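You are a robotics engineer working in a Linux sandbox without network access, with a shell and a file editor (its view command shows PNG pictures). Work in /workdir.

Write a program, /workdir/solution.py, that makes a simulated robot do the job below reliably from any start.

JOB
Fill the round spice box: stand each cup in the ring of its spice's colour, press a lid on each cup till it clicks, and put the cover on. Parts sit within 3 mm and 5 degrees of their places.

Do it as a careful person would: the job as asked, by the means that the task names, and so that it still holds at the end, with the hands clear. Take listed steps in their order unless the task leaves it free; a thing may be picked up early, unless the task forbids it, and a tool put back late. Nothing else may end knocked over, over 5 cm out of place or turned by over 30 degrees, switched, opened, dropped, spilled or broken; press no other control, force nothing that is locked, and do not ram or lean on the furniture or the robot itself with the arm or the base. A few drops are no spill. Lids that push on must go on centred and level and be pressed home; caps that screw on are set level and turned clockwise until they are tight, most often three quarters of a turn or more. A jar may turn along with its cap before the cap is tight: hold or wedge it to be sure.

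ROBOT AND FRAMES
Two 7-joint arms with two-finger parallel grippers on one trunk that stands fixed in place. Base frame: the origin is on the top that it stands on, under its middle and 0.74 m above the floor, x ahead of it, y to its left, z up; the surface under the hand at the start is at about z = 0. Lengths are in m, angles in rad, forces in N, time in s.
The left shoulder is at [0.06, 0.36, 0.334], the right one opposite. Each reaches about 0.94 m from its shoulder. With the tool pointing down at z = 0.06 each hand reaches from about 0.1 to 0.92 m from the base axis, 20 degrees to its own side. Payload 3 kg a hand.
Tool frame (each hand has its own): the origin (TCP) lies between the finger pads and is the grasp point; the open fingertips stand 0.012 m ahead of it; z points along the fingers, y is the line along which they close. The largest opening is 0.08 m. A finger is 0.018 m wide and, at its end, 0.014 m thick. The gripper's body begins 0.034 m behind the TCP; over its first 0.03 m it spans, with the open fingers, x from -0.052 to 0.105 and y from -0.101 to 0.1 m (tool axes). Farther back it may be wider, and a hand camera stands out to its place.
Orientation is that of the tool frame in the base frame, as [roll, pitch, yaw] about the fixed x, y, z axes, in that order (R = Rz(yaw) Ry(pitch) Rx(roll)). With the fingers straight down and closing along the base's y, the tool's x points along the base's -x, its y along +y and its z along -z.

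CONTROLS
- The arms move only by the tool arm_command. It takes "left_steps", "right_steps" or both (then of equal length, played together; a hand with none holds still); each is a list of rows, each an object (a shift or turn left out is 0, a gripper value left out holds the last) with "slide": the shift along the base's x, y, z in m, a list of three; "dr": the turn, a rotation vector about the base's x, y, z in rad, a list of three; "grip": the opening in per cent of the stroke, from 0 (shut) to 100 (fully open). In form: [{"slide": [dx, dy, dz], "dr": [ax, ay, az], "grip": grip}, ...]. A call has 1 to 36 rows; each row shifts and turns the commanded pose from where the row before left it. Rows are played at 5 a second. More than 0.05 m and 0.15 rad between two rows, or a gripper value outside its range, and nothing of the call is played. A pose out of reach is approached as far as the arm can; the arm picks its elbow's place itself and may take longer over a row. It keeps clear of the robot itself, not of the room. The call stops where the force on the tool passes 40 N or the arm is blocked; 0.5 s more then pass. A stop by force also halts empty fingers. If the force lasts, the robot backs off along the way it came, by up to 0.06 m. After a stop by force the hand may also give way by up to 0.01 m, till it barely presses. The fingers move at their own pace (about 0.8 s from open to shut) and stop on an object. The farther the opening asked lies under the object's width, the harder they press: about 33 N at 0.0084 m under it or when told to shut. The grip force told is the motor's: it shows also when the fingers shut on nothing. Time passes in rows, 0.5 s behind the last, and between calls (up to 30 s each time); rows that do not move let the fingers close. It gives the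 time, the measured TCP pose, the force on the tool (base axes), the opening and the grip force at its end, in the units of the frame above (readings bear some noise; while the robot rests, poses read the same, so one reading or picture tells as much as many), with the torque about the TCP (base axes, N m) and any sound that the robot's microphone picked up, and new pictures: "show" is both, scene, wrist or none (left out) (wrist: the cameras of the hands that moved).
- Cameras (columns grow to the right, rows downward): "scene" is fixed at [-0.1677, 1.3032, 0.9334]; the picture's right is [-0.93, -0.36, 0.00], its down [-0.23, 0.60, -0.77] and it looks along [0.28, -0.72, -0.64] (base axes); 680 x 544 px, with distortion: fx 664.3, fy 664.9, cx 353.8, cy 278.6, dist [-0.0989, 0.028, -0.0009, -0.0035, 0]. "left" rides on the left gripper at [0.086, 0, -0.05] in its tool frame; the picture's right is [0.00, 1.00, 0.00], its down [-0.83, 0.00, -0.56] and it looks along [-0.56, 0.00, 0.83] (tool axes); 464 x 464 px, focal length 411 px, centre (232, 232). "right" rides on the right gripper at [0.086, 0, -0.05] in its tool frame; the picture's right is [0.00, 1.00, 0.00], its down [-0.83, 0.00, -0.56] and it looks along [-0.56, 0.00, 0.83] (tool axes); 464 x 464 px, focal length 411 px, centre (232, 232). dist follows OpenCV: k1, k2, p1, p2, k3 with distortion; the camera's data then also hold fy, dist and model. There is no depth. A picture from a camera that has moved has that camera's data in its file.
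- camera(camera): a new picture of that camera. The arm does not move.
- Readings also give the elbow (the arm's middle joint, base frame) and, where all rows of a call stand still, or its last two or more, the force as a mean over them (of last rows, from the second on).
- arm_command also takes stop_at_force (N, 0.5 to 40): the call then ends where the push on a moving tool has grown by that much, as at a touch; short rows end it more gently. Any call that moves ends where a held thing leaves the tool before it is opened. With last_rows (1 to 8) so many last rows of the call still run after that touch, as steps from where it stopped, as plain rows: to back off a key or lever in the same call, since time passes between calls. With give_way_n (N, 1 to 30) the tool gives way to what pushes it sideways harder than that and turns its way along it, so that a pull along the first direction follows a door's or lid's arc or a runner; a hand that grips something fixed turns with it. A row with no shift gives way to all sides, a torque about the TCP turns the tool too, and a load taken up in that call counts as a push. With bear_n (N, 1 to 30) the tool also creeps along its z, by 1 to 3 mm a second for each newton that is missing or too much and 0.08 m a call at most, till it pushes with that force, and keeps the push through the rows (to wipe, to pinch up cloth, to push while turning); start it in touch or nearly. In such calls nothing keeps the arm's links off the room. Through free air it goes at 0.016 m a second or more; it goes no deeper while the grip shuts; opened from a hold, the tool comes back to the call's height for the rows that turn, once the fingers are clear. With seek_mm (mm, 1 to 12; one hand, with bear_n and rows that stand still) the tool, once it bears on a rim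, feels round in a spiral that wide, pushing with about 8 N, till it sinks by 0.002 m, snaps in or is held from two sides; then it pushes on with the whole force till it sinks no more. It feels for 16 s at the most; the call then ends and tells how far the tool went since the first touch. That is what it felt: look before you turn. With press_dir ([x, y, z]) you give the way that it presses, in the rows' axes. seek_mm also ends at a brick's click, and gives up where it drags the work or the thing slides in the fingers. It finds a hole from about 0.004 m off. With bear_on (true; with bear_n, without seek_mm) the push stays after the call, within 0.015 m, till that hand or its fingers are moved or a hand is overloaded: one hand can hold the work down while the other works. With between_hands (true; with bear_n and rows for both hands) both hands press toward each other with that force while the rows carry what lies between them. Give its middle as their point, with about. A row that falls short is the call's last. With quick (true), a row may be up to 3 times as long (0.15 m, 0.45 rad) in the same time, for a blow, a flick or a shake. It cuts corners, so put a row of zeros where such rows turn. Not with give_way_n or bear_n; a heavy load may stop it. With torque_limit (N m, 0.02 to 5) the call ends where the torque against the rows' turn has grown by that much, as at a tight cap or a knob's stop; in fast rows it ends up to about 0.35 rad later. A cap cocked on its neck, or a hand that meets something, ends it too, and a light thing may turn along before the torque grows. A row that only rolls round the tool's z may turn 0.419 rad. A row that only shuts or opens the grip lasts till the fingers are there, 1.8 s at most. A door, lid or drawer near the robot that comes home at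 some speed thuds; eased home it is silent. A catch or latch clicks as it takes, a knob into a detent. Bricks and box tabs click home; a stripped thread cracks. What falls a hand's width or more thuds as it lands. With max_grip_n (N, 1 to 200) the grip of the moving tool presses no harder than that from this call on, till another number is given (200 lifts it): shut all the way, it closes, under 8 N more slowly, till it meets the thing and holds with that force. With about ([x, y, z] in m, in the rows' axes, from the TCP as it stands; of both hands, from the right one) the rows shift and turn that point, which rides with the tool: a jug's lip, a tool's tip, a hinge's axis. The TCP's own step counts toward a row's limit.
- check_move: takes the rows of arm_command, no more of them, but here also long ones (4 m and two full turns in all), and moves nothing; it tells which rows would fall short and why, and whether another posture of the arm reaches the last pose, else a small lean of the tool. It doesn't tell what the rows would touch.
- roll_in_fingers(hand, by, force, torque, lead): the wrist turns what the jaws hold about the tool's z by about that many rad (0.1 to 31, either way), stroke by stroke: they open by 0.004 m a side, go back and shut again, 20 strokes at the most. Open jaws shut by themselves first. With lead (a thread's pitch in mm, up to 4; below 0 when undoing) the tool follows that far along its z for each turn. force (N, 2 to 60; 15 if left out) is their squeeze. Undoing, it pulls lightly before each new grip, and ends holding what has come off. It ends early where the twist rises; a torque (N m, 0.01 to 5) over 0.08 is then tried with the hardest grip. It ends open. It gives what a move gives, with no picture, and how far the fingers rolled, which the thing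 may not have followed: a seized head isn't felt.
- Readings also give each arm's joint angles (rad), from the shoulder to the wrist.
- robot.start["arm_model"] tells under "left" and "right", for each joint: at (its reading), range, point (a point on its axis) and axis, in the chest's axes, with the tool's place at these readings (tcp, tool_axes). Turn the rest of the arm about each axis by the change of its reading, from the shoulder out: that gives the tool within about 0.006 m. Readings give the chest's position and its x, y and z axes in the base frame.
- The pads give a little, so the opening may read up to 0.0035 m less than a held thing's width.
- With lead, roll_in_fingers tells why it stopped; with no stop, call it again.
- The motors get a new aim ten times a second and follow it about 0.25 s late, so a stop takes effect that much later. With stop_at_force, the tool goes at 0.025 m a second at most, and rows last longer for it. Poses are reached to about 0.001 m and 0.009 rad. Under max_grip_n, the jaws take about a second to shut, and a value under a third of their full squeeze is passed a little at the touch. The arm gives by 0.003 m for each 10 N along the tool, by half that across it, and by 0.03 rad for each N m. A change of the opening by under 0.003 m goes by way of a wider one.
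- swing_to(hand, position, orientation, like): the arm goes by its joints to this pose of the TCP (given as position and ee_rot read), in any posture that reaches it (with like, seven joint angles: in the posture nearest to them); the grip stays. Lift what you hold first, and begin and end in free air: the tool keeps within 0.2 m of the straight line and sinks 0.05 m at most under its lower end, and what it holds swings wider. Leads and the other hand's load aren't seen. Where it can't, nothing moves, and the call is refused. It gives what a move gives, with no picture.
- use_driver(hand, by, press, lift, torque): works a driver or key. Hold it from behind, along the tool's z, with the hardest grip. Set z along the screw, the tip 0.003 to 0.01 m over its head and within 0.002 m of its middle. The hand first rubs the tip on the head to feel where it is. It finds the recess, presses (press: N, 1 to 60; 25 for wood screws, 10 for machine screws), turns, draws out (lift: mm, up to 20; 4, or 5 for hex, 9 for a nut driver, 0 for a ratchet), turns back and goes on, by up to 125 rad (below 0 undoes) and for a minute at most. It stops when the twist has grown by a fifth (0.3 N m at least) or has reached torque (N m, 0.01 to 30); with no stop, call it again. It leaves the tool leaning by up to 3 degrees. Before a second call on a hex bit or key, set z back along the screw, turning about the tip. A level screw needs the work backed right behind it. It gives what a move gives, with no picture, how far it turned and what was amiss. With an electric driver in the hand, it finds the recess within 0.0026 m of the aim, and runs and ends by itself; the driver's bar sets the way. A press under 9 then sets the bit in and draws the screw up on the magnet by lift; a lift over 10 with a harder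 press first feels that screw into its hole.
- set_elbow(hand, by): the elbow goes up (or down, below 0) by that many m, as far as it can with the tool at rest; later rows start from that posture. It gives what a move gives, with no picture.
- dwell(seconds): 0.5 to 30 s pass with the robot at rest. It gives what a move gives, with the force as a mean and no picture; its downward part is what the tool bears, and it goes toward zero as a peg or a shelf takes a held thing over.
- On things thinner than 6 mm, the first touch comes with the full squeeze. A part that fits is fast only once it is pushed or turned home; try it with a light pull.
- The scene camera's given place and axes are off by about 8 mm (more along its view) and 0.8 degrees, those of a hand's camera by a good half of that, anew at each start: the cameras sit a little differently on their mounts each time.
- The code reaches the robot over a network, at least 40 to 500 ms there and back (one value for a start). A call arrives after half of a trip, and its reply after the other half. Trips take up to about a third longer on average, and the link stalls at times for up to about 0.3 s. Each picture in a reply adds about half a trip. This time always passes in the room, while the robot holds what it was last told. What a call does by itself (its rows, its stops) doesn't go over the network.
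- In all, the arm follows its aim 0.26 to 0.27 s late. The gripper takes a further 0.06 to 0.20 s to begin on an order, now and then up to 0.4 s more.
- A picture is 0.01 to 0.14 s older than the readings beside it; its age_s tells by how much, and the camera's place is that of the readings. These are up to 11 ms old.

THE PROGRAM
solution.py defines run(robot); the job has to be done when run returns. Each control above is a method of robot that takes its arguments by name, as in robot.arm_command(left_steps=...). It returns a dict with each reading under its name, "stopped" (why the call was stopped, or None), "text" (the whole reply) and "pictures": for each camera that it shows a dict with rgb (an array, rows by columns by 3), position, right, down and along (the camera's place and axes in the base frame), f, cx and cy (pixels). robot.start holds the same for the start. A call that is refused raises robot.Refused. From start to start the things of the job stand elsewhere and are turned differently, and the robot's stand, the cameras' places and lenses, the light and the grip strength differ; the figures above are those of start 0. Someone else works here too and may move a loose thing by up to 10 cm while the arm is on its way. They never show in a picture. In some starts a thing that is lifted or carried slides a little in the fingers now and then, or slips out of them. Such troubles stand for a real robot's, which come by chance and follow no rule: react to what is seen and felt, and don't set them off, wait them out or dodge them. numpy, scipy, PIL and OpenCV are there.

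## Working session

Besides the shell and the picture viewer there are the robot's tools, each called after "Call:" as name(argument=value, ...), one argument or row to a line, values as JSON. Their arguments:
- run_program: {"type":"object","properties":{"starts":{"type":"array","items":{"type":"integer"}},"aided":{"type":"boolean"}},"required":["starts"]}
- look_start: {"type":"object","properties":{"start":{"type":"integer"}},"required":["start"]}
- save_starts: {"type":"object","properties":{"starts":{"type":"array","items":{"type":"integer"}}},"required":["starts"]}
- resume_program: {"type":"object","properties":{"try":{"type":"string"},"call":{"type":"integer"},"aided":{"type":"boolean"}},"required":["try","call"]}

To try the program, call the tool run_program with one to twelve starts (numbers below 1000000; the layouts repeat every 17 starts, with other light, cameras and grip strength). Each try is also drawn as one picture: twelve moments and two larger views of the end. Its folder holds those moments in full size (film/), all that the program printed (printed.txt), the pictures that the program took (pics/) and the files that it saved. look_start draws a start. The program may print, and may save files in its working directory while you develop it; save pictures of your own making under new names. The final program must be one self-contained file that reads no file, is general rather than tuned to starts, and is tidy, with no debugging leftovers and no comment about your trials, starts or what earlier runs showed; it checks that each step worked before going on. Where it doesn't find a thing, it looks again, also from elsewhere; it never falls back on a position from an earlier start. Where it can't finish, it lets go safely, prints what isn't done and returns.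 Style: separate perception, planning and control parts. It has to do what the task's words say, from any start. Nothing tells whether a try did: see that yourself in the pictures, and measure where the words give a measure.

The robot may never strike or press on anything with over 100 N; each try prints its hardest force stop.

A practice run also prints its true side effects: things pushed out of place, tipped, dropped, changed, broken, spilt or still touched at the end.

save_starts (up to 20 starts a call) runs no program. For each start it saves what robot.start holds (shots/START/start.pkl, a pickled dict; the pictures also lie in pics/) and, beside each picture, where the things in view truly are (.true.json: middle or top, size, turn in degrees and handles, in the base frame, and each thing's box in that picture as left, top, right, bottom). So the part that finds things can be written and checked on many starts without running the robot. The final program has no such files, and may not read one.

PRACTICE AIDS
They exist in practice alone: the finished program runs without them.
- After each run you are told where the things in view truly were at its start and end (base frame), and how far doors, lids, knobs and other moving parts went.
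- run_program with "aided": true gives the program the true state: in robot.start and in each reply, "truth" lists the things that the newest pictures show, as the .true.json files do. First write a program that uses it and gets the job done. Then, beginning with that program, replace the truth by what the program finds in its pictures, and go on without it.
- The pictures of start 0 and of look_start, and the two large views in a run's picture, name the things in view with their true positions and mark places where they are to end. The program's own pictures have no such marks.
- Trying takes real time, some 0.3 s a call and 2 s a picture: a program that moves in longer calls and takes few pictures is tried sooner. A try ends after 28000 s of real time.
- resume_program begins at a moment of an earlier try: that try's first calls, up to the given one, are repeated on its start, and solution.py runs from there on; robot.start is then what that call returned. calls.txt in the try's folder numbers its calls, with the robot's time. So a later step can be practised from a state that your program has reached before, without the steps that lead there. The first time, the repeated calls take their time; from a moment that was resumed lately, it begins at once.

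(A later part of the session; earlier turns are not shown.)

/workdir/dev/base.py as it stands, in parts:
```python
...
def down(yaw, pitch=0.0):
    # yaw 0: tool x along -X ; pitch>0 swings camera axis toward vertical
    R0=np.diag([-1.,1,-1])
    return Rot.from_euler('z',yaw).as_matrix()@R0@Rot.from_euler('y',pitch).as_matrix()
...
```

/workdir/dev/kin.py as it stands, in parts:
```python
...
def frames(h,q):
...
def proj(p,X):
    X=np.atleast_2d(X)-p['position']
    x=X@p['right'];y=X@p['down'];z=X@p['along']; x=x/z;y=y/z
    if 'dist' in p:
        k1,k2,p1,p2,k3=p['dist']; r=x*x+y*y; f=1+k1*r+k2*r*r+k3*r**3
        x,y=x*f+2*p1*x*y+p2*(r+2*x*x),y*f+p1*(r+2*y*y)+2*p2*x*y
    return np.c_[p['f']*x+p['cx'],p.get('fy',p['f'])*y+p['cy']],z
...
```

View /workdir/dev/a.png

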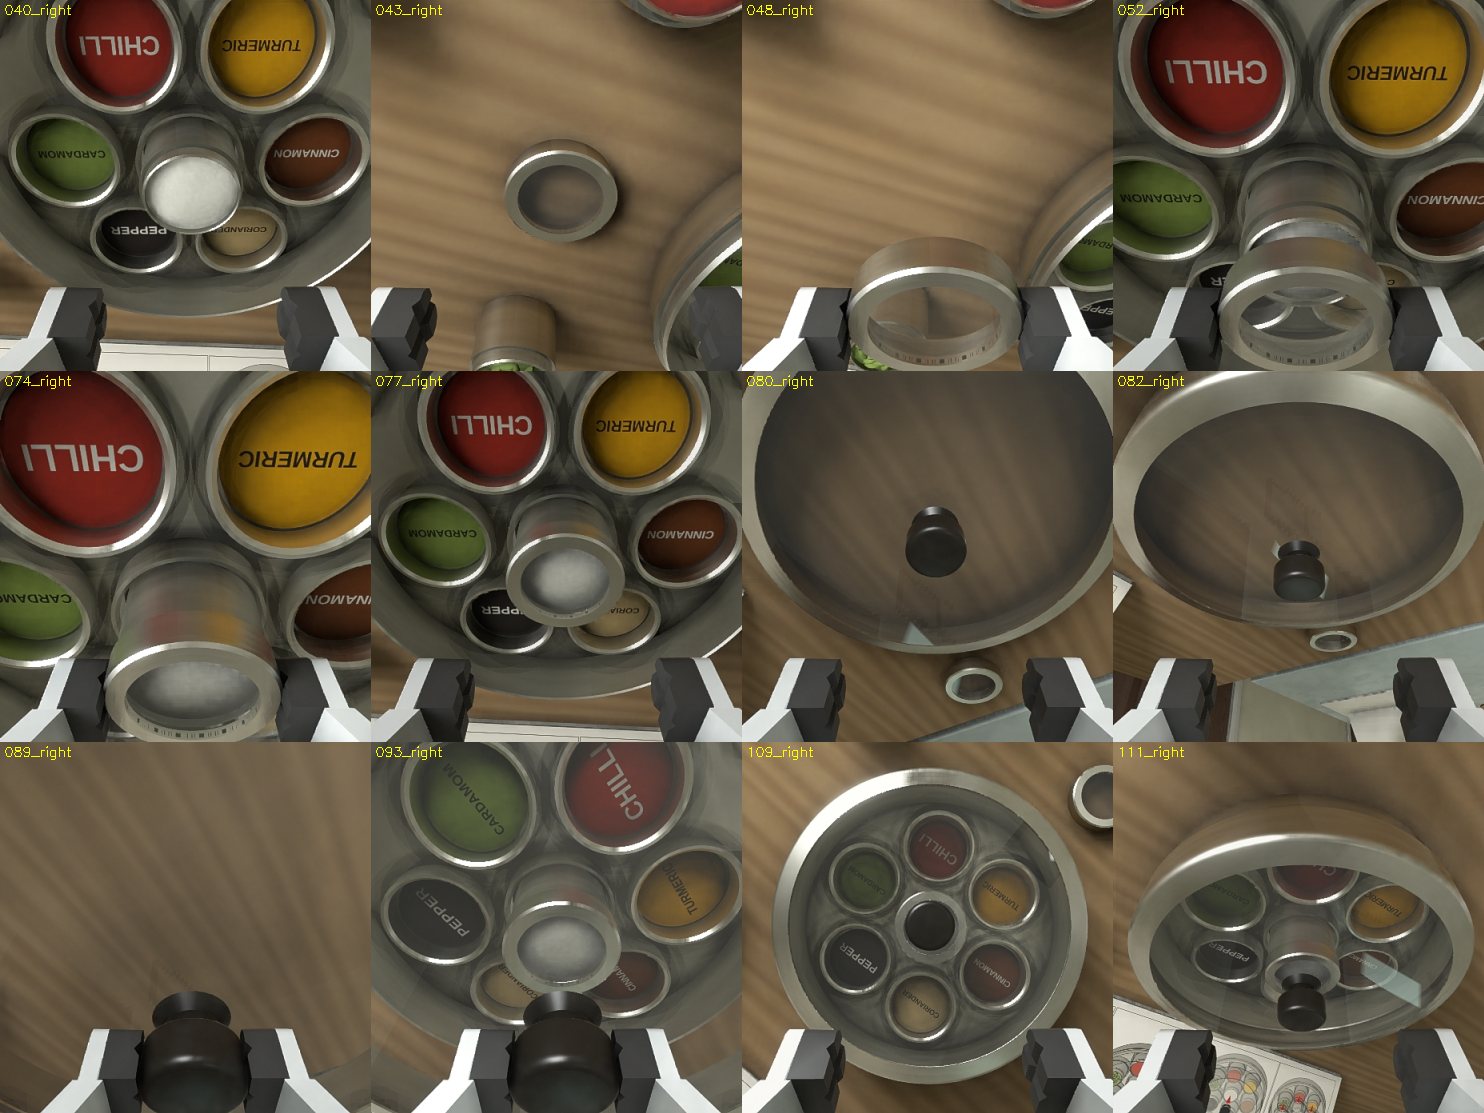

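View /workdir/dev/b.png

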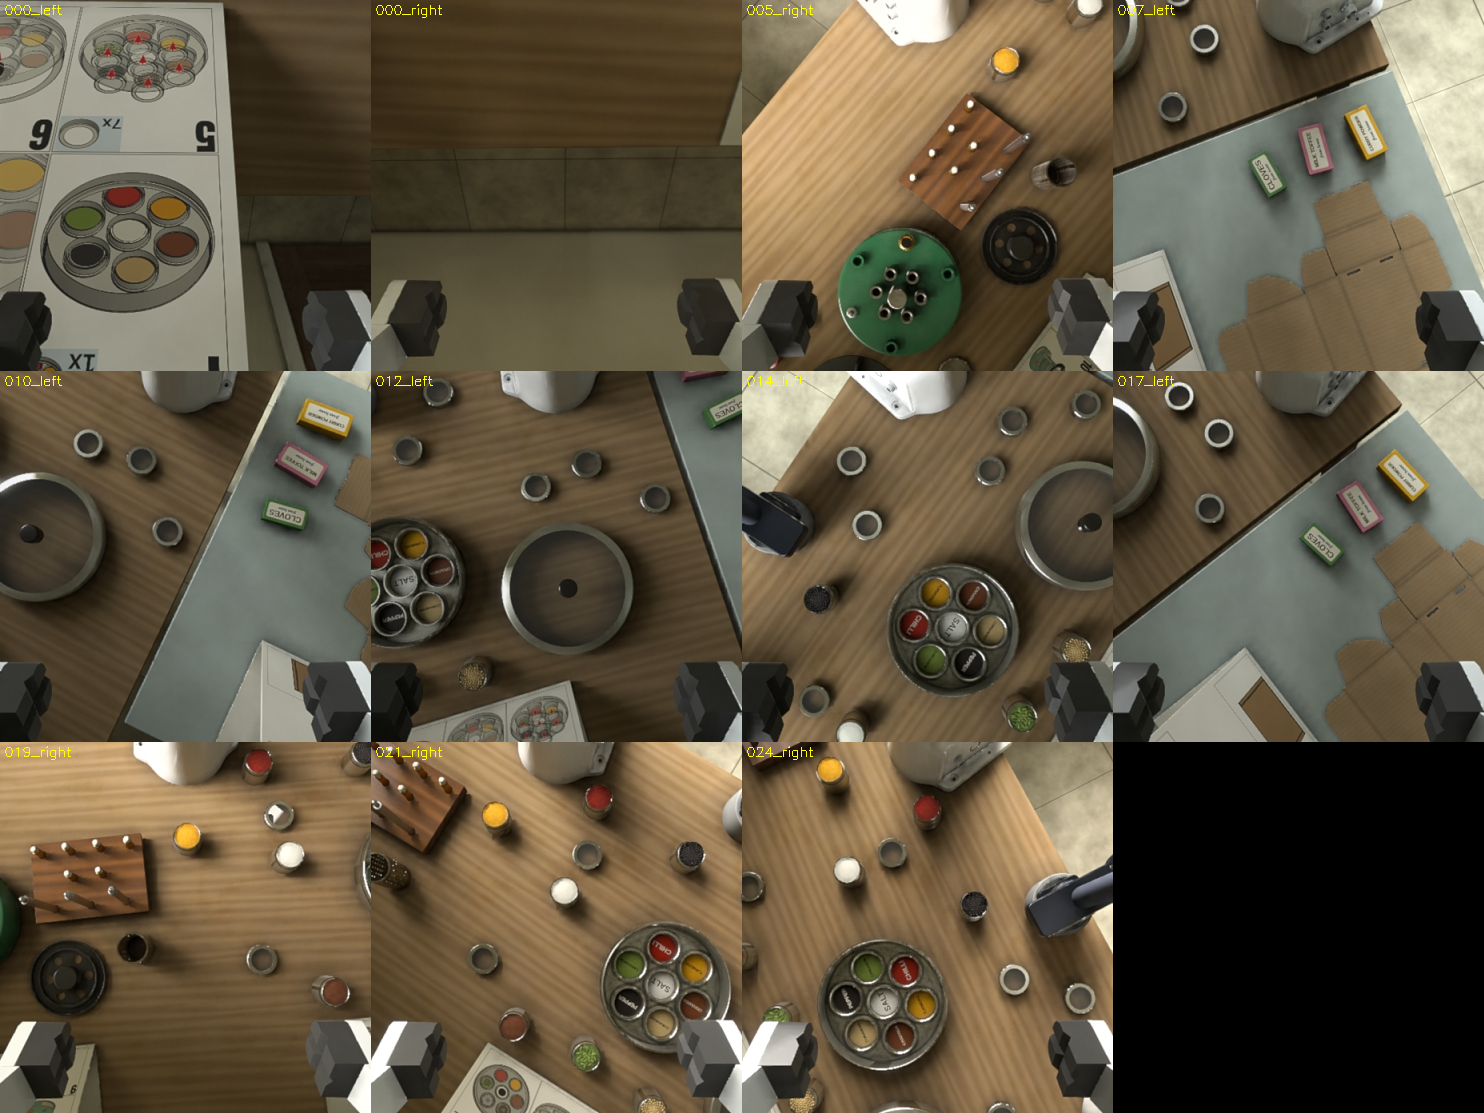

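```bash
mkdir -p /workdir/dev/src; cd /workdir/dev/src
cat > a_model.py <<'EOF'
"""Fill the round spice box: each cup into its ring, a lid on each cup, then the cover.

The file has five parts: the model of the robot and the things, perception (pictures to
places), planning (places to joint paths), control (paths and touches to robot calls) and
the job itself. Lengths are in m, angles in rad, forces in N.
"""
from dataclasses import dataclass, field, replace

import cv2
import numpy as np
from scipy import ndimage
from scipy.optimize import least_squares
from scipy.spatial.transform import Rotation

# ======================================================================================
# Model: the robot
# ======================================================================================

HANDS = ("left", "right")
OTHER = {"left": "right", "right": "left"}
UP = np.array([0.0, 0.0, 1.0])

# The left arm is the mirror image of the right one, so one chain serves for both.
MIRROR = {"left": np.array([1.0, -1.0, 1.0]), "right": np.ones(3)}
SHOULDER = np.array([0.06, -0.36, 0.334])
CHAIN = ((0, 0, 0), (0, 0, -1), (0, 0.316, 1), (0.0825, 0, 1),  # offset, length, quarter twists
         (-0.0825, 0.384, -1), (0, 0, 1), (0.088, 0, 1))
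TOOL_LENGTH = 0.207
JOINT_SIGN = np.array([1, 1, 1, -1, 1, -1, 1.0])
JOINT_ZERO = np.array([0, 0, 0, 0, 0, np.pi, np.pi])
JOINT_LOW = np.array([-2.862, -1.727, -2.862, 0.105, -2.862, -0.575, -3.647])
JOINT_HIGH = np.array([2.862, 1.727, 2.862, 3.036, 2.862, 3.124, 2.076])
FULL_OPENING = 0.08
CAMERA_PLACE = np.array([0.086, 0.0, -0.05])
CAMERA_LEAN = 0.596  # between the camera's line of sight and the fingers

# Spheres that cover the arm: link (7 is the tool), centre in its frame, radius.
ARM_SPHERES = np.array([
    (0, 0, -.08, 0, .06), (0, 0, -.03, 0, .06), (0, 0, 0, -.07, .06), (0, 0, 0, -.12, .06),
    (0, 0, 0, -.17, .06), (1, 0, 0, .03, .06), (1, 0, 0, .08, .06), (1, 0, -.07, .03, .055),
    (1, 0, -.12, 0, .06), (1, 0, -.17, 0, .06), (2, 0, 0, -.1, .06), (2, 0, 0, -.06, .05),
    (2, .08, .06, 0, .055), (2, .08, .02, 0, .055), (3, 0, 0, .02, .055), (3, 0, 0, .06, .055),
    (3, -.08, .06, 0, .055), (3, -.08, .095, 0, .06), (4, 0, 0, -.22, .06), (4, 0, .05, -.18, .05),
    (4, 0, .08, -.14, .035), (4, 0, .085, -.1, .035), (4, 0, .09, -.05, .035), (4, 0, .055, 0, .05),
    (4, 0, .08, 0, .05), (5, 0, 0, 0, .05), (5, .085, -.01, 0, .048), (5, .085, .035, 0, .048),
    (6, 0, 0, .07, .048), (7, 0, .06, -.125, .03), (7, 0, -.06, -.125, .03), (7, .095, 0, -.062, .022),
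    (7, .055, 0, -.08, .015), (7, -.035, 0, -.062, .025), (7, 0, .035, -.01, .022), (7, 0, -.035, -.01, .022),
    *[(7, 0, y, z, .028) for y in (-.078, -.026, .026, .078) for z in (-.058, -.09)]])
SPHERE_LINK = ARM_SPHERES[:, 0].astype(int)
SPHERE_RADIUS = ARM_SPHERES[:, 4]
SELF_PAIRS = np.nonzero(SPHERE_LINK[:, None] - SPHERE_LINK[None, :] >= 3)

# Upright cylinders (x, y, radius, top) that cover the two arm bases and the mast between them.
STAND = np.array([(0.06, 0.36, 0.105, 0.16), (0.06, -0.36, 0.105, 0.16), (0, 0, 0.058, 0.07),
                  (0, 0, 0.05, 0.11), (-0.005, 0, 0.027, 0.2), (-0.03, 0, 0.027, 0.35),
                  (-0.06, 0, 0.04, 1.5)])


def unit(v):
    return v / np.linalg.norm(v, axis=-1, keepdims=True)


def wrap(angle):
    return (angle + np.pi) % (2 * np.pi) - np.pi


def heading(angle):
    """Level unit vectors at these angles from the x axis."""
    angle = np.asarray(angle, float)
    return np.stack([np.cos(angle), np.sin(angle), np.zeros_like(angle)], -1)


def turn(axis, angle):
    """Rotation matrices about the x (0), y (1) or z (2) axis."""
    angle = np.asarray(angle, float)
    i, j = (axis + 1) % 3, (axis + 2) % 3
    m = np.zeros(angle.shape + (3, 3))
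    m[..., axis, axis] = 1
    m[..., i, i] = m[..., j, j] = np.cos(angle)
    m[..., j, i] = np.sin(angle)
    m[..., i, j] = -np.sin(angle)
    return m


def tool_rotation(yaw, lean):
    """Fingers down and closing level; a positive lean lifts the camera's side of the hand."""
    return turn(2, yaw) @ turn(1, np.pi + np.asarray(lean))


def link_frames(hand, joints):
    """Axes (n, 8, 3, 3) and origins (n, 8, 3) of the seven links and the tool."""
    angles = np.atleast_2d(joints) * JOINT_SIGN + JOINT_ZERO
    axes, origins = np.empty((len(angles), 8, 3, 3)), np.empty((len(angles), 8, 3))
    rot, at = np.eye(3)[None], SHOULDER
    for i, (offset, length, twist) in enumerate(CHAIN):
        at = at + offset * rot[:, :, 0]
        rot = rot @ turn(0, twist * np.pi / 2) @ turn(2, angles[:, i])
        at = at + length * rot[:, :, 2]
        axes[:, i], origins[:, i] = rot, at
    axes[:, 7], origins[:, 7] = rot * MIRROR[hand], at + TOOL_LENGTH * rot[:, :, 2]
    return axes * MIRROR[hand][:, None], origins * MIRROR[hand]


def tool_pose(hand, joints):
    axes, origins = link_frames(hand, joints)
    return origins[:, 7], axes[:, 7]


def arm_spheres(axes, origins):
    return origins[:, SPHERE_LINK] + np.einsum("nmij,mj->nmi", axes[:, SPHERE_LINK], ARM_SPHERES[:, 1:4])


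def tool_jacobian(hand, joints):
    """Tool position, tool axes and the Jacobian (n, 6, 7) of shift and turn."""
    axes, origins = link_frames(hand, joints)
    spin = axes[:, :7, :, 2] * JOINT_SIGN[:, None] * MIRROR[hand][1]
    shift = np.cross(spin, origins[:, 7:] - origins[:, :7])
    return origins[:, 7], axes[:, 7], np.concatenate([shift, spin], 2).transpose(0, 2, 1)


def joint_margin(joints):
    return np.minimum(joints - JOINT_LOW, JOINT_HIGH - joints)


def all_postures(hand, position, rotation, last_joint):
    """The four joint solutions (4, n, 7) for tool poses and angles of the last joint; NaN if none."""
    position, rotation = position * MIRROR[hand], rotation * MIRROR[hand] * MIRROR[hand][:, None]
    q7 = last_joint + np.pi
    wrist_axes = rotation @ turn(2, -q7) @ turn(0, -np.pi / 2)
    back = SHOULDER - (position - TOOL_LENGTH * rotation[:, :, 2] - CHAIN[6][0] * wrist_axes[:, :, 0])
    upper, fore = complex(-CHAIN[3][0], -CHAIN[2][1]), complex(CHAIN[4][0], CHAIN[4][1])
    solutions = []
    with np.errstate(invalid="ignore"):
        bend = np.arccos((abs(upper) ** 2 + abs(fore) ** 2 - (back ** 2).sum(1)) / (2 * abs(upper * fore)))
        q4 = wrap(np.angle(upper / fore) + bend)
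        in_elbow = upper * np.exp(-1j * q4) - fore
        in_wrist = np.einsum("nji,nj->ni", wrist_axes, back)
        roll = np.arcsin(in_wrist[:, 2] / in_elbow.real)
        for q5 in (roll, np.pi - roll):
            q6 = np.arctan2(in_elbow.imag, in_elbow.real * np.cos(q5)) - np.arctan2(in_wrist[:, 1], in_wrist[:, 0])
            rest = turn(0, np.pi / 2) @ turn(2, q4) @ turn(1, q5) @ turn(2, q6)
            m = wrist_axes @ rest.transpose(0, 2, 1)
            for s in (1, -1):
                q1, q3 = np.arctan2(s * m[:, 1, 2], s * m[:, 0, 2]), np.arctan2(s * m[:, 2, 1], -s * m[:, 2, 0])
                solutions.append(np.stack([q1, s * np.arccos(m[:, 2, 2]), q3, q4, q5, q6, q7], 1))
    middle = (JOINT_LOW + JOINT_HIGH) / 2
    return middle + wrap((np.array(solutions) - JOINT_ZERO) * JOINT_SIGN - middle)


def least_step(jacobian, error):
    """The smallest damped joint step that takes out the error."""
    flipped = jacobian.transpose(0, 2, 1)
    gram = jacobian @ flipped + 1e-5 * np.eye(jacobian.shape[1])
    step = (flipped @ np.linalg.solve(gram, error[..., None]))[..., 0]
    return step * np.minimum(1, 0.3 / (np.abs(step).max(1, keepdims=True) + 1e-9))


def nearest_posture(hand, position, rotation, joints):
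    """Joints (n, 7) near the given ones that reach the tool poses, and whether they do."""
    joints = np.atleast_2d(joints)
    for _ in range(12):
        at, axes, jacobian = tool_jacobian(hand, joints)
        error = np.c_[position - at, Rotation.from_matrix(rotation @ axes.transpose(0, 2, 1)).as_rotvec()]
        if np.abs(error).max() < 2e-5:
            break
        joints = joints + least_step(jacobian, error)
    return joints, (np.abs(error).max(1) < 3e-4) & (joint_margin(joints).min(1) > 0.015)


def hand_outline(opening):
    """Points on the edges of the gripper, its camera and its fingers, in the tool frame."""
    body = [(x, y, -0.034) for x in (-0.021, 0.021) for y in np.linspace(-0.1, 0.1, 13)]
    body += [(x, y, z) for x in (-0.025, 0.025) for y in np.linspace(-0.1, 0.1, 7) for z in (-0.065, -0.1)]
    body += [(-0.052, y, z) for y in (-0.018, 0, 0.018) for z in (-0.042, -0.08)]
    body += [(x, y, z) for y in (-0.015, 0.015) for x, z in ((0.111, -0.071), (0.105, -0.055), (0.087, -0.043))]
    sections = ((0.012, 0.014), (0.003, 0.014), (-0.006, 0.014), (-0.014, 0.02), (-0.022, 0.026))
    fingers = [(x, side * (opening / 2 + share * thick), z) for z, thick in sections
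               for x in (-0.009, 0.009) for side in (-1, 1) for share in (0, 1)]
    return np.array(body + fingers)


# ======================================================================================
# Model: the things
# ======================================================================================

@dataclass(frozen=True)
class Shape:
    radius: float
    height: float
    grip_width: float   # the opening that is read while it is held
    grip_height: float  # of the fingertips' lowest corner over its foot
    seat: float         # height of its foot when it is in its place


SHAPES = {"cup": Shape(0.024, 0.040, 0.047, 0.024, 0.004),
          "lid": Shape(0.025, 0.012, 0.0495, 0.0018, 0.037),
          "cover": Shape(0.1085, 0.055, 0.029, 0.037, 0.026)}
BOX_RADIUS, BOX_HEIGHT, RING_SPACING = 0.1075, 0.035, 0.0645
SPICES = ("salt", "turmeric", "chilli", "cardamom", "pepper", "coriander", "cinnamon")
RING_SPOTS = np.vstack([np.zeros(3), RING_SPACING * heading(np.arange(6) * np.pi / 3)])


@dataclass(eq=False)
class Part:
    """A cup, a lid or the cover, standing on the table."""
    kind: str
    foot: np.ndarray
    spice: str = ""

    @property
    def name(self):
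        return f"{self.spice} {self.kind}".strip()

    def cylinders(self):
        shape = SHAPES[self.kind]
        if self.kind == "cover":
            return [(*self.foot[:2], shape.radius, 0.03), (*self.foot[:2], 0.015, shape.height)]
        return [(*self.foot[:2], shape.radius, shape.height)]


@dataclass
class Box:
    """The spice box. Ring 0 is the middle one, rings 1 to 6 go round it from the yaw on."""
    centre: np.ndarray
    yaw: float
    spices: tuple = ()
    filled: set = field(default_factory=set)
    lidded: set = field(default_factory=set)

    def ring(self, index):
        return self.centre + turn(2, self.yaw) @ RING_SPOTS[index]

    def gaps(self, index):
        """Tool yaws at which both fingers come down between the neighbouring cups."""
        if index == 0:
            return self.yaw + np.arange(6) * np.pi / 3
        return self.yaw + (index - 1) * np.pi / 3 + np.array([0, np.pi])

    def cylinders(self, but=None):
        """The cups in the box, with their lids."""
        cup, lid = SHAPES["cup"], SHAPES["lid"]
        return ([(*self.ring(i)[:2], cup.radius, cup.seat + cup.height) for i in self.filled - {but}]
                + [(*self.ring(i)[:2], lid.radius, lid.seat + lid.height) for i in self.lidded - {but}])


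@dataclass(frozen=True, eq=False)
class Grip:
    """How a part sits in a hand: it is upright at this lean, with its foot here in the tool frame."""
    hand: str
    kind: str
    lean: float
    foot: np.ndarray

    @property
    def axis(self):
        return tool_rotation(0, self.lean)[2]

    def tool_poses(self, foot, yaw):
        rotation = tool_rotation(yaw, self.lean)
        return foot - rotation @ self.foot, rotation

    def outline(self):
        """Points round the part's foot, in the tool frame."""
        rim = SHAPES[self.kind].radius * heading(np.arange(12) * np.pi / 6)
        return self.foot + rim @ tool_rotation(0, self.lean)
EOF
cd /workdir; cat > dev/tk.py <<'EOF'
import sys,time,pickle; sys.path.insert(0,'dev')
exec(open('dev/src/a_model.py').read())
import kin
rng=np.random.default_rng(0)
for h in HANDS:
    q=rng.uniform(JOINT_LOW+.05,JOINT_HIGH-.05,(2000,7)); q[:,3]=rng.uniform(0.6,3,2000)
    p,R=tool_pose(h,q); F=kin.frames(h,q)[:,-1]
    print(abs(p-F[:,:3,3]).max(),abs(R-F[:,:3,:3]).max())
    t=time.time(); S=all_postures(h,p,R,q[:,6]); print(time.time()-t,np.nanmin(abs(S-q).max(2),0).max())
    q2,ok=nearest_posture(h,p,R,q+rng.normal(0,.03,q.shape)); print(ok.mean())
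print(np.round(tool_rotation(0.3,0.4),3)); 
from base import down; print(np.round(down(0.3,0.4),3))
Q=pickle.load(open('runs/010_start13/Q.pkl','rb')); print(type(Q),Q[0])
EOF
python3 dev/tk.py
```

```text
3.3306690738754696e-16 8.881784197001252e-16
0.01043701171875 1.1080025785759062e-12
0.9995
4.440892098500626e-16 3.3306690738754696e-16
0.009572267532348633 2.2812862709997717e-12
1.0
[[-0.88  -0.296 -0.372]
 [-0.272  0.955 -0.115]
 [ 0.389  0.    -0.921]]
[[-0.88  -0.296 -0.372]
 [-0.272  0.955 -0.115]
 [ 0.389  0.    -0.921]]
<class 'list'> [-1.998, -0.96, 1.536, 3.035, 1.464, 0.965, -0.867]
```

```bash
cd /workdir; cat > dev/data.py <<'EOF'
import pickle,glob
LAY=pickle.load(open('/workdir/dev/layouts.pkl','rb'))
def survey(i):
    f=glob.glob(f'/workdir/runs/00[456]_start{i}/survey.pkl')[0]
    return pickle.load(open(f,'rb'))['shots']
EOF
cat > dev/tp1.py <<'EOF'
import sys,time,pickle; sys.path.insert(0,'dev')
exec(open('dev/src/a_model.py').read())
from data import *
import kin
def ortho(p,c,z,half,res):
    g=np.arange(-half,half+1e-9,res); X,Y=np.meshgrid(g,g); P=np.dstack([c[0]+X,c[1]+Y,0*X+z])
    uv,_=kin.proj(p,P.reshape(-1,3)); uv=uv.reshape(*X.shape,2).astype(np.float32)-0.5
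    ok=(uv.min()>0)&(uv.max()<463)
    return cv2.remap(p['rgb'],uv,None,cv2.INTER_CUBIC),ok
rows=[]
for i in range(17):
    S=survey(i); row=[]
    for t in sorted(LAY[i],key=lambda t:t['name']):
        if 'box' in t['name']: continue
        best=sorted(S,key=lambda s:np.linalg.norm(s['pic']['position'][:2]-t['centre'][:2]))[i%2]
        row.append(ortho(best['pic'],t['centre'],t['foot_top_z'][1],0.04,0.0009)[0])
    rows.append(np.hstack(row))
cv2.imwrite('dev/a.png',np.vstack(rows)[:,:,::-1])
EOF
python3 dev/tp1.py
```

```text
Traceback (most recent call last):
  File "/workdir/dev/tp1.py", line 18, in <module>
    cv2.imwrite('dev/a.png',np.vstack(rows)[:,:,::-1])
                            ~~~~~~~~~^^^^^^
ValueError: all the input array dimensions except for the concatenation axis must match exactly, but along dimension 1, the array at index 0 has size 1780 and the array at index 1 has size 1246
```

View /workdir/dev/a.png

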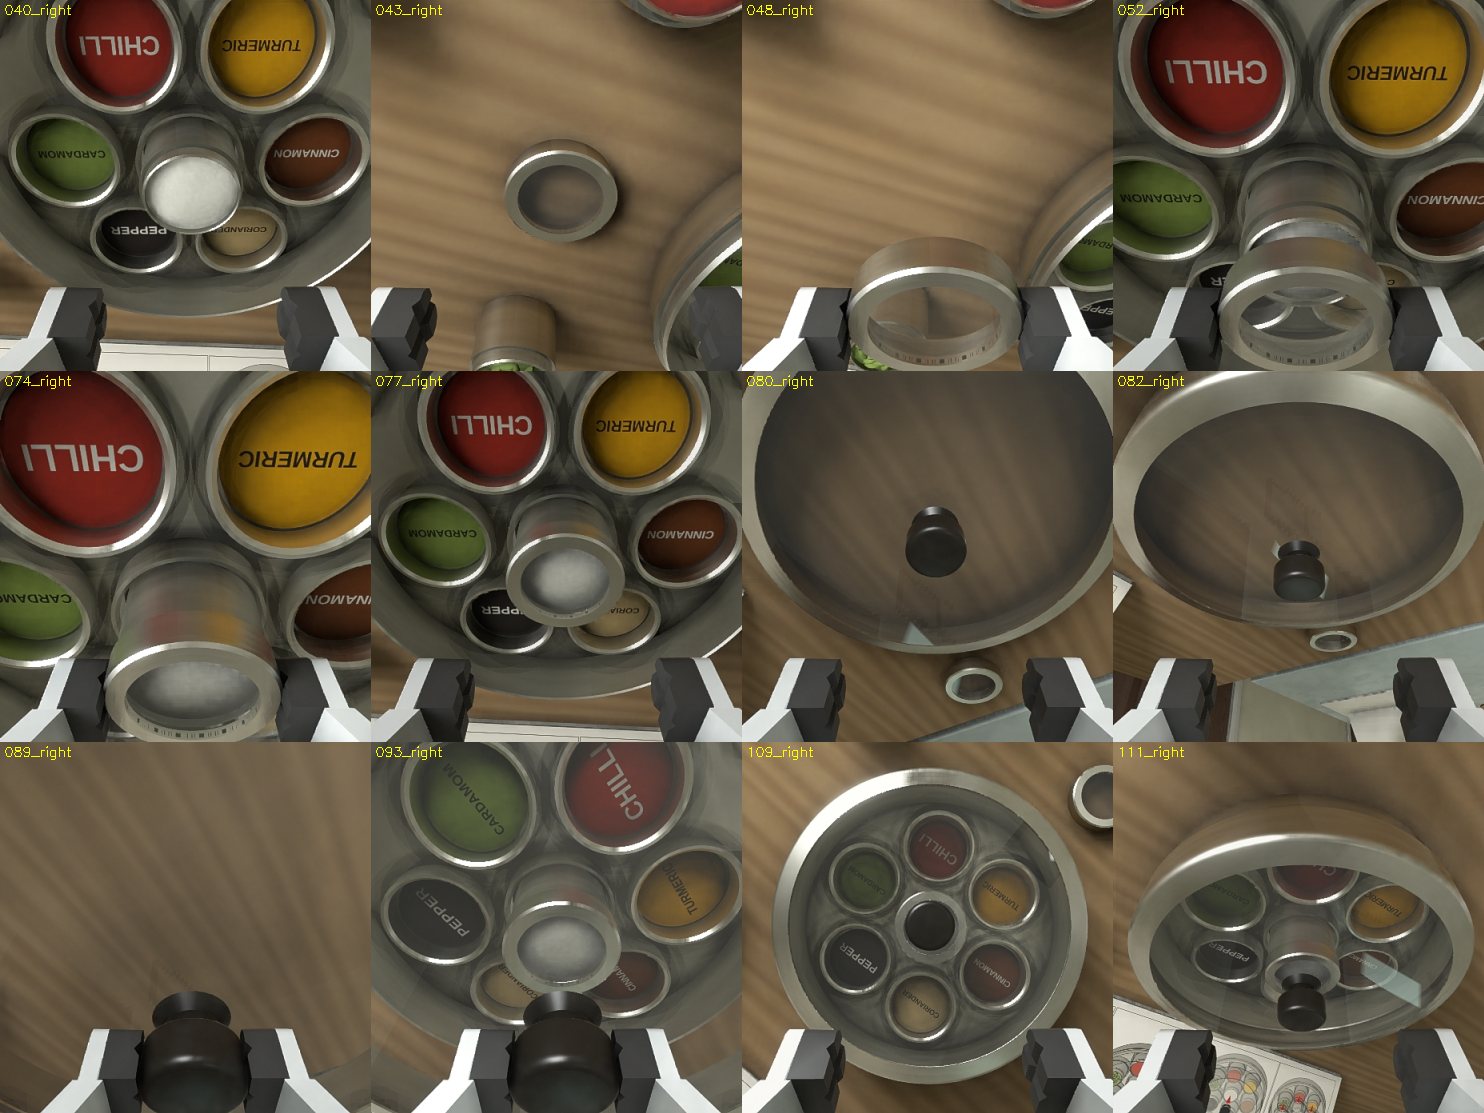

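```bash
cd /workdir; python3 -c "
import pickle
L=pickle.load(open('dev/layouts.pkl','rb'))
for i in L: print(i,len(L[i]),[(t['name'],t['centre'],t['size']) for t in L[i] if 'cup' not in t['name'] and 'box' not in t['name']])
"; sed -i "s/if 'box' in t\['name'\]: continue/if 'cup' not in t['name']: continue/" dev/tp1.py; python3 dev/tp1.py
```

```text
0 22 [('leaflet', [0.656, 0.356, 0.133], [0.42, 0.193, 0.265]), ('narrow sleeve', [0.41, -0.18, 0.036], [0.048, 0.048, 0.072]), ('steel post', [0.33, -0.31, 0.072], [0.012, 0.012, 0.133]), ('leaflet', [0.659, -0.48, 0.133], [0.42, 0.193, 0.265]), ('steel post', [0.33, -0.19, 0.072], [0.012, 0.012, 0.133]), ('steel post', [0.33, -0.25, 0.072], [0.012, 0.012, 0.133])]
1 16 []
2 16 []
3 16 []
4 19 [('leaflet', [0.667, 0.258, 0.133], [0.42, 0.193, 0.265]), ('narrow sleeve', [0.41, -0.28, 0.036], [0.048, 0.048, 0.072]), ('steel post', [0.33, -0.29, 0.072], [0.012, 0.012, 0.133])]
5 18 [('steel post', [0.33, -0.09, 0.072], [0.012, 0.012, 0.133]), ('steel post', [0.33, -0.15, 0.072], [0.012, 0.012, 0.133])]
6 19 [('leaflet', [0.654, -0.098, 0.133], [0.42, 0.193, 0.265]), ('narrow sleeve', [0.41, -0.58, 0.036], [0.048, 0.048, 0.072]), ('steel post', [0.33, -0.65, 0.072], [0.012, 0.012, 0.133])]
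7 20 [('leaflet', [0.654, 0.355, 0.133], [0.42, 0.193, 0.265]), ('steel post', [0.33, -0.31, 0.072], [0.012, 0.012, 0.133]), ('leaflet', [0.659, -0.48, 0.133], [0.42, 0.193, 0.265]), ('steel post', [0.33, -0.19, 0.072], [0.012, 0.012, 0.133])]
8 16 []
9 20 [('narrow sleeve', [0.41, -0.18, 0.036], [0.048, 0.048, 0.072]), ('steel post', [0.33, -0.19, 0.072], [0.012, 0.012, 0.133]), ('steel post', [0.33, -0.25, 0.072], [0.012, 0.012, 0.133]), ('leaflet', [0.663, 0.3, 0.133], [0.42, 0.193, 0.265])]
10 17 [('leaflet', [0.657, 0.062, 0.133], [0.42, 0.193, 0.265])]
11 16 []
12 18 [('leaflet', [0.628, 0.034, 0.133], [0.42, 0.193, 0.265]), ('steel post', [0.33, -0.51, 0.072], [0.012, 0.012, 0.133])]
13 17 []
14 18 [('leaflet', [0.66, 0.301, 0.133], [0.42, 0.193, 0.265]), ('steel post', [0.33, -0.41, 0.072], [0.012, 0.012, 0.133])]
15 16 []
16 21 [('leaflet', [0.666, 0.002, 0.133], [0.42, 0.193, 0.265]), ('narrow sleeve', [0.41, -0.48, 0.036], [0.048, 0.048, 0.072]), ('steel post', [0.33, -0.61, 0.072], [0.012, 0.012, 0.133]), ('steel post', [0.33, -0.55, 0.072], [0.012, 0.012, 0.133]), ('steel post', [0.33, -0.49, 0.072], [0.012, 0.012, 0.133])]
```

View /workdir/dev/a.png

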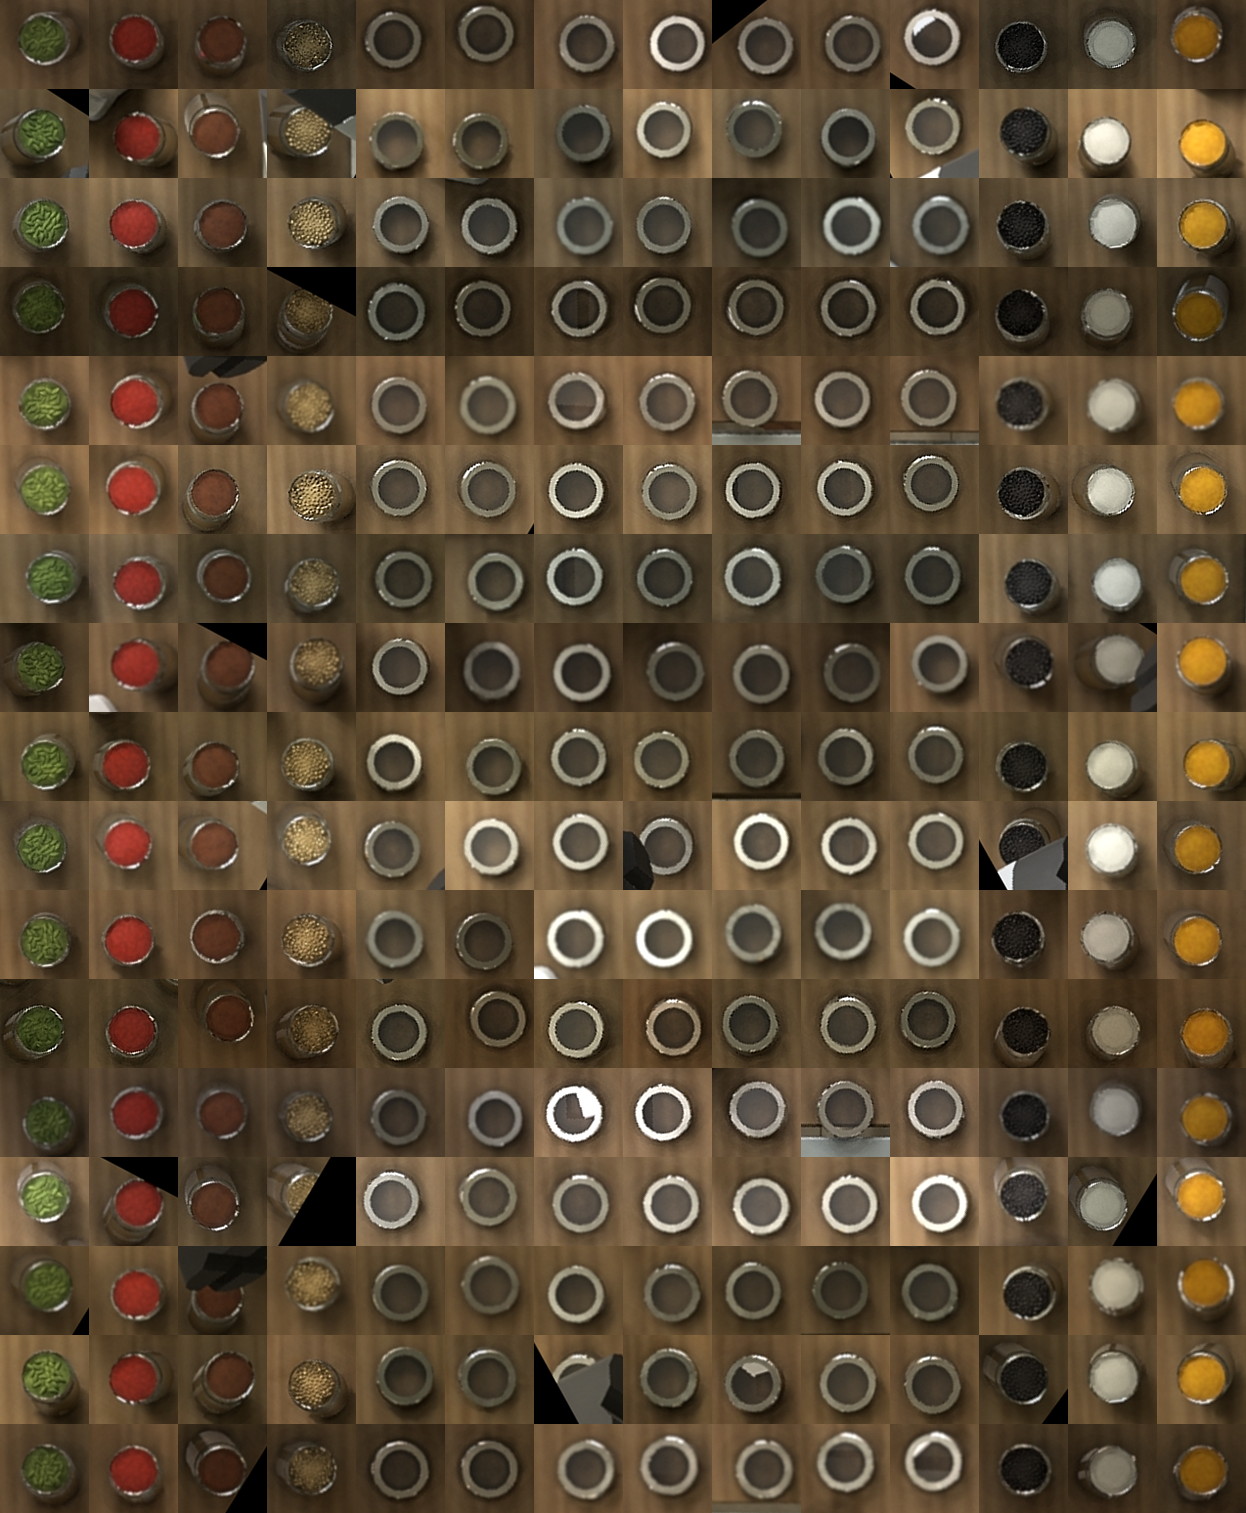

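```bash
cd /workdir; cat > dev/src/b_see.py <<'EOF'


# ======================================================================================
# Perception
# ======================================================================================

class View:
    """A wrist picture with the corrected place of its camera. Colours are kept as logarithms."""

    def __init__(self, hand, picture, opening, correction):
        self.hand, self.picture, self.opening = hand, picture, opening
        self.colour = np.log(picture["rgb"].astype(np.float32) + 8)
        self.correct(correction)
        rows, columns = np.indices(self.colour.shape[:2])
        inner_face = picture["f"] * opening / 2 / 0.105 - 16
        fingers = (rows > picture["cy"] + 0.26 * picture["f"]) & (np.abs(columns - picture["cx"]) > inner_face)
        self.colour[fingers] = np.nan

    def correct(self, correction):
        """Apply a shift and a turn, both in the camera's own axes, to its given place."""
        axes = np.column_stack([self.picture[key] for key in ("right", "down", "along")])
        self.position = self.picture["position"] + axes @ correction[:3]
        self.axes = axes @ Rotation.from_rotvec(correction[3:]).as_matrix()

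    def project(self, points):
        local = (points - self.position) @ self.axes
        centre = np.array([self.picture["cx"], self.picture["cy"]]) - 0.5
        return centre + self.picture["f"] * local[..., :2] / np.maximum(local[..., 2:], 1e-3)

    def sample(self, points):
        """The colours at a table of points; NaN where the picture doesn't show them."""
        pixels = self.project(points).clip(-9, 9999).astype(np.float32)
        return cv2.remap(self.colour, pixels, None, cv2.INTER_LINEAR, borderValue=(np.nan,) * 3)

    def pixel_size(self, point):
        return np.linalg.norm(point - self.position) / self.picture["f"]

    def aim(self, height=0.0):
        """Where the line of sight meets this height."""
        return self.position + self.axes[:, 2] * (height - self.position[2]) / self.axes[2, 2]

    def shows(self, point, radius):
        ring = point + radius * heading(np.arange(16) * np.pi / 8)
        return not np.isnan(self.sample(ring[None])).any()

    def median_colour(self, centre, inner, outer):
        """Of a level disc or annulus; NaN if less than half of it shows."""
        points = centre + np.linspace(inner, outer, 8)[:, None, None] * heading(np.arange(40) * np.pi / 20)
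        colours = self.sample(points).reshape(-1, 3)
        colours = colours[~np.isnan(colours[:, 0])]
        return np.median(colours, 0) if len(colours) > 160 else np.full(3, np.nan)


def level_grid(centre, half, step):
    line = np.arange(-round(half / step), round(half / step) + 1) * step
    x, y = np.meshgrid(line, line)
    return centre + np.stack([x, y, np.zeros_like(x)], -1)


class Plan:
    """A picture redrawn as seen from straight above, true to scale at one height."""

    def __init__(self, view, centre, half, step):
        self.step, self.points = step, level_grid(centre, half, step)
        blur = 0.7 * max(1.0, view.pixel_size(centre) / step)
        colour = cv2.GaussianBlur(view.sample(self.points), (7, 7), blur)
        slope = (cv2.Sobel(colour, -1, 1, 0) + 1j * cv2.Sobel(colour, -1, 0, 1)) * blur / 8
        self.known = (~np.isnan(slope[..., 0])).astype(np.float32)
        self.slope = np.nan_to_num(slope)

    def along_circle(self, values, radius, order):
        """At each point, the mean round it of the values' part that points away from it."""
        reach = int(radius / self.step) + 2
        y, x = np.mgrid[-reach:reach + 1, -reach:reach + 1]
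        band = np.clip(1.2 - np.abs(np.hypot(x, y) - radius / self.step), 0, 1)
        kernel = band / band.sum() * np.exp(1j * order * np.arctan2(y, x))
        return sum(cv2.filter2D(np.float32(part(values)), -1, np.float32(part(kernel)), borderType=cv2.BORDER_CONSTANT)
                   for part in (np.real, np.imag))

    def roundness(self, radius):
        """How much of a circle round each point lies on an edge of any colour (up to 1)."""
        doubled = (self.slope ** 2).sum(2) / ((np.abs(self.slope) ** 2).sum(2) + 0.03 ** 2)
        return self.along_circle(doubled, radius, 2)

    def brightening(self, radius):
        """How much of a circle round each point has brighter steel just outside (-1 to 1)."""
        blue = self.slope[..., 2]
        return self.along_circle(blue / np.hypot(np.abs(blue), 0.02), radius, 1)

    def peaks(self, score, least, apart):
        size = 2 * int(apart / self.step) + 1
        top = (score >= cv2.dilate(score, np.ones((size, size), np.uint8))) & (score > least)
        return sorted(zip(score[top].tolist(), self.points[top]), key=lambda peak: -peak[0])
EOF
cat > dev/tp2.py <<'EOF'
import sys,time,pickle; sys.path.insert(0,'dev')
for f in ('a_model','b_see'): exec(open(f'dev/src/{f}.py').read())
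from data import *
out=[]
t0=time.time()
for i in range(17):
    for s in survey(i):
        v=View(s['hand'],s['pic'],0.08,np.zeros(6))
        for kind in ('lid','cup','cover'):
            z={'lid':.012,'cup':.04,'cover':.028}[kind]
            P=Plan(v,v.aim(z),0.42,0.0012)
            if kind=='lid': sc=0.6*P.brightening(0.0178)-0.4*P.brightening(0.0248)
            elif kind=='cup': sc=P.roundness(0.0215)
            else: sc=0.5*P.brightening(0.091)+0.5*P.roundness(0.107)
            pk=P.peaks(sc,0.2,0.015)
            T=LAY[i]; used=set()
            for a,p in pk:
                d=[np.linalg.norm(p[:2]-t['centre'][:2]) for t in T]; j=int(np.argmin(d))
                name=T[j]['name'] if d[j]<0.015 else ('near '+T[j]['name'] if d[j]<(0.11 if 'box' in T[j]['name'] else 0.05) else 'none')
                if d[j]<0.015: used.add(j)
                out.append(dict(i=i,kind=kind,s=a,p=p,name=name,shows=v.shows(p,0.028 if kind!='cover' else .11),inner=v.median_colour(p,0.004,0.015),ring=v.median_colour(p,0.0195,0.0235),out=v.median_colour(p,0.036,0.05)))
            for j,t in enumerate(T):
                k='cover' if 'cover' in t['name'] else 'lid' if 'lid' in t['name'] else 'cup' if 'cup' in t['name'] else None
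                if k==kind and j not in used and v.shows(np.r_[t['centre'][:2],z],t['size'][0]/2+.012): print('miss',i,t['name'])
print(time.time()-t0)
pickle.dump(out,open('dev/cand.pkl','wb'))
import collections
for kind in ('lid','cup','cover'):
    D=collections.defaultdict(list)
    for o in out:
        if o['kind']==kind and o['shows']: D[o['name']].append(o['s'])
    for n in sorted(D): print(kind,n,len(D[n]),np.round(np.percentile(D[n],[0,5,50,95,100]),2))
EOF
python3 dev/tp2.py
```

```text
miss 8 cinnamon cup
140.0558843612671
lid box cover 35 [0.21 0.26 0.34 0.5  0.5 ]
lid cardamom cup 48 [0.22 0.23 0.33 0.49 0.64]
lid chilli cup 38 [0.22 0.23 0.36 0.53 0.7 ]
lid cinnamon cup 21 [0.21 0.21 0.32 0.56 0.69]
lid coriander cup 37 [0.21 0.21 0.29 0.4  0.42]
lid cup lid 353 [0.2  0.85 0.98 0.99 1.  ]
lid narrow sleeve 12 [0.2  0.22 0.33 0.54 0.58]
lid near box cover 566 [0.2  0.2  0.24 0.3  0.5 ]
lid near cardamom cup 280 [0.2  0.21 0.25 0.34 0.44]
lid near chilli cup 253 [0.2  0.21 0.26 0.35 0.48]
lid near cinnamon cup 174 [0.2  0.2  0.24 0.33 0.37]
lid near coriander cup 245 [0.2  0.21 0.26 0.33 0.37]
lid near cup lid 2212 [0.2  0.21 0.25 0.33 0.44]
lid near leaflet 13 [0.21 0.21 0.3  0.35 0.36]
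lid near narrow sleeve 53 [0.2  0.21 0.27 0.35 0.47]
lid near pepper cup 302 [0.2  0.2  0.25 0.33 0.38]
lid near round spice box 1617 [0.2  0.22 0.29 0.38 0.52]
lid near salt cup 244 [0.2  0.2  0.24 0.31 0.35]
lid near steel post 176 [0.2  0.21 0.26 0.35 0.44]
lid near turmeric cup 261 [0.2  0.2  0.25 0.35 0.6 ]
lid none 17441 [0.2  0.2  0.24 0.33 0.6 ]
lid pepper cup 41 [0.2  0.22 0.28 0.46 0.54]
lid round spice box 59 [0.22 0.24 0.3  0.4  0.44]
lid salt cup 5 [0.2  0.2  0.22 0.25 0.26]
lid steel post 43 [0.2  0.21 0.27 0.32 0.37]
lid turmeric cup 39 [0.22 0.31 0.52 0.77 0.8 ]
cup box cover 51 [0.24 0.26 0.34 0.46 0.49]
cup cardamom cup 48 [0.55 0.58 0.69 0.77 0.83]
cup chilli cup 43 [0.66 0.7  0.78 0.86 0.88]
cup cinnamon cup 30 [0.63 0.65 0.73 0.8  0.82]
cup coriander cup 38 [0.47 0.48 0.56 0.67 0.7 ]
cup cup lid 223 [0.7  0.82 0.87 0.9  0.92]
cup narrow sleeve 12 [0.62 0.67 0.88 0.95 0.96]
cup near box cover 204 [0.2  0.2  0.22 0.25 0.28]
cup near cardamom cup 41 [0.2  0.2  0.32 0.47 0.52]
cup near chilli cup 47 [0.2  0.2  0.24 0.42 0.46]
cup near cinnamon cup 20 [0.2  0.21 0.25 0.52 0.73]
cup near coriander cup 43 [0.2  0.2  0.27 0.47 0.5 ]
cup near cup lid 386 [0.2  0.2  0.27 0.91 0.93]
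cup near leaflet 6 [0.22 0.23 0.36 0.49 0.51]
cup near narrow sleeve 28 [0.21 0.21 0.31 0.57 0.87]
cup near pepper cup 50 [0.2  0.2  0.24 0.44 0.49]
cup near round spice box 610 [0.2  0.21 0.83 0.96 0.98]
cup near salt cup 54 [0.2  0.2  0.25 0.48 0.62]
cup near steel post 138 [0.2  0.21 0.28 0.42 0.52]
cup near turmeric cup 48 [0.2  0.21 0.25 0.52 0.58]
cup none 5797 [0.2  0.2  0.26 0.44 0.97]
cup pepper cup 47 [0.71 0.74 0.82 0.87 0.88]
cup round spice box 42 [0.71 0.74 0.8  0.85 0.86]
cup salt cup 47 [0.73 0.75 0.85 0.92 0.95]
cup steel post 34 [0.2  0.21 0.3  0.41 0.43]
cup turmeric cup 47 [0.73 0.74 0.81 0.87 0.89]
cover box cover 22 [0.52 0.54 0.81 0.88 0.89]
cover near box cover 22 [0.2  0.2  0.22 0.24 0.24]
cover near chilli cup 1 [0.24 0.24 0.24 0.24 0.24]
cover near cup lid 4 [0.2  0.2  0.22 0.25 0.25]
cover near round spice box 38 [0.2  0.21 0.27 0.39 0.41]
cover near steel post 9 [0.21 0.21 0.24 0.26 0.27]
cover none 157 [0.2  0.2  0.23 0.36 0.44]
cover round spice box 30 [0.39 0.43 0.48 0.55 0.57]
```

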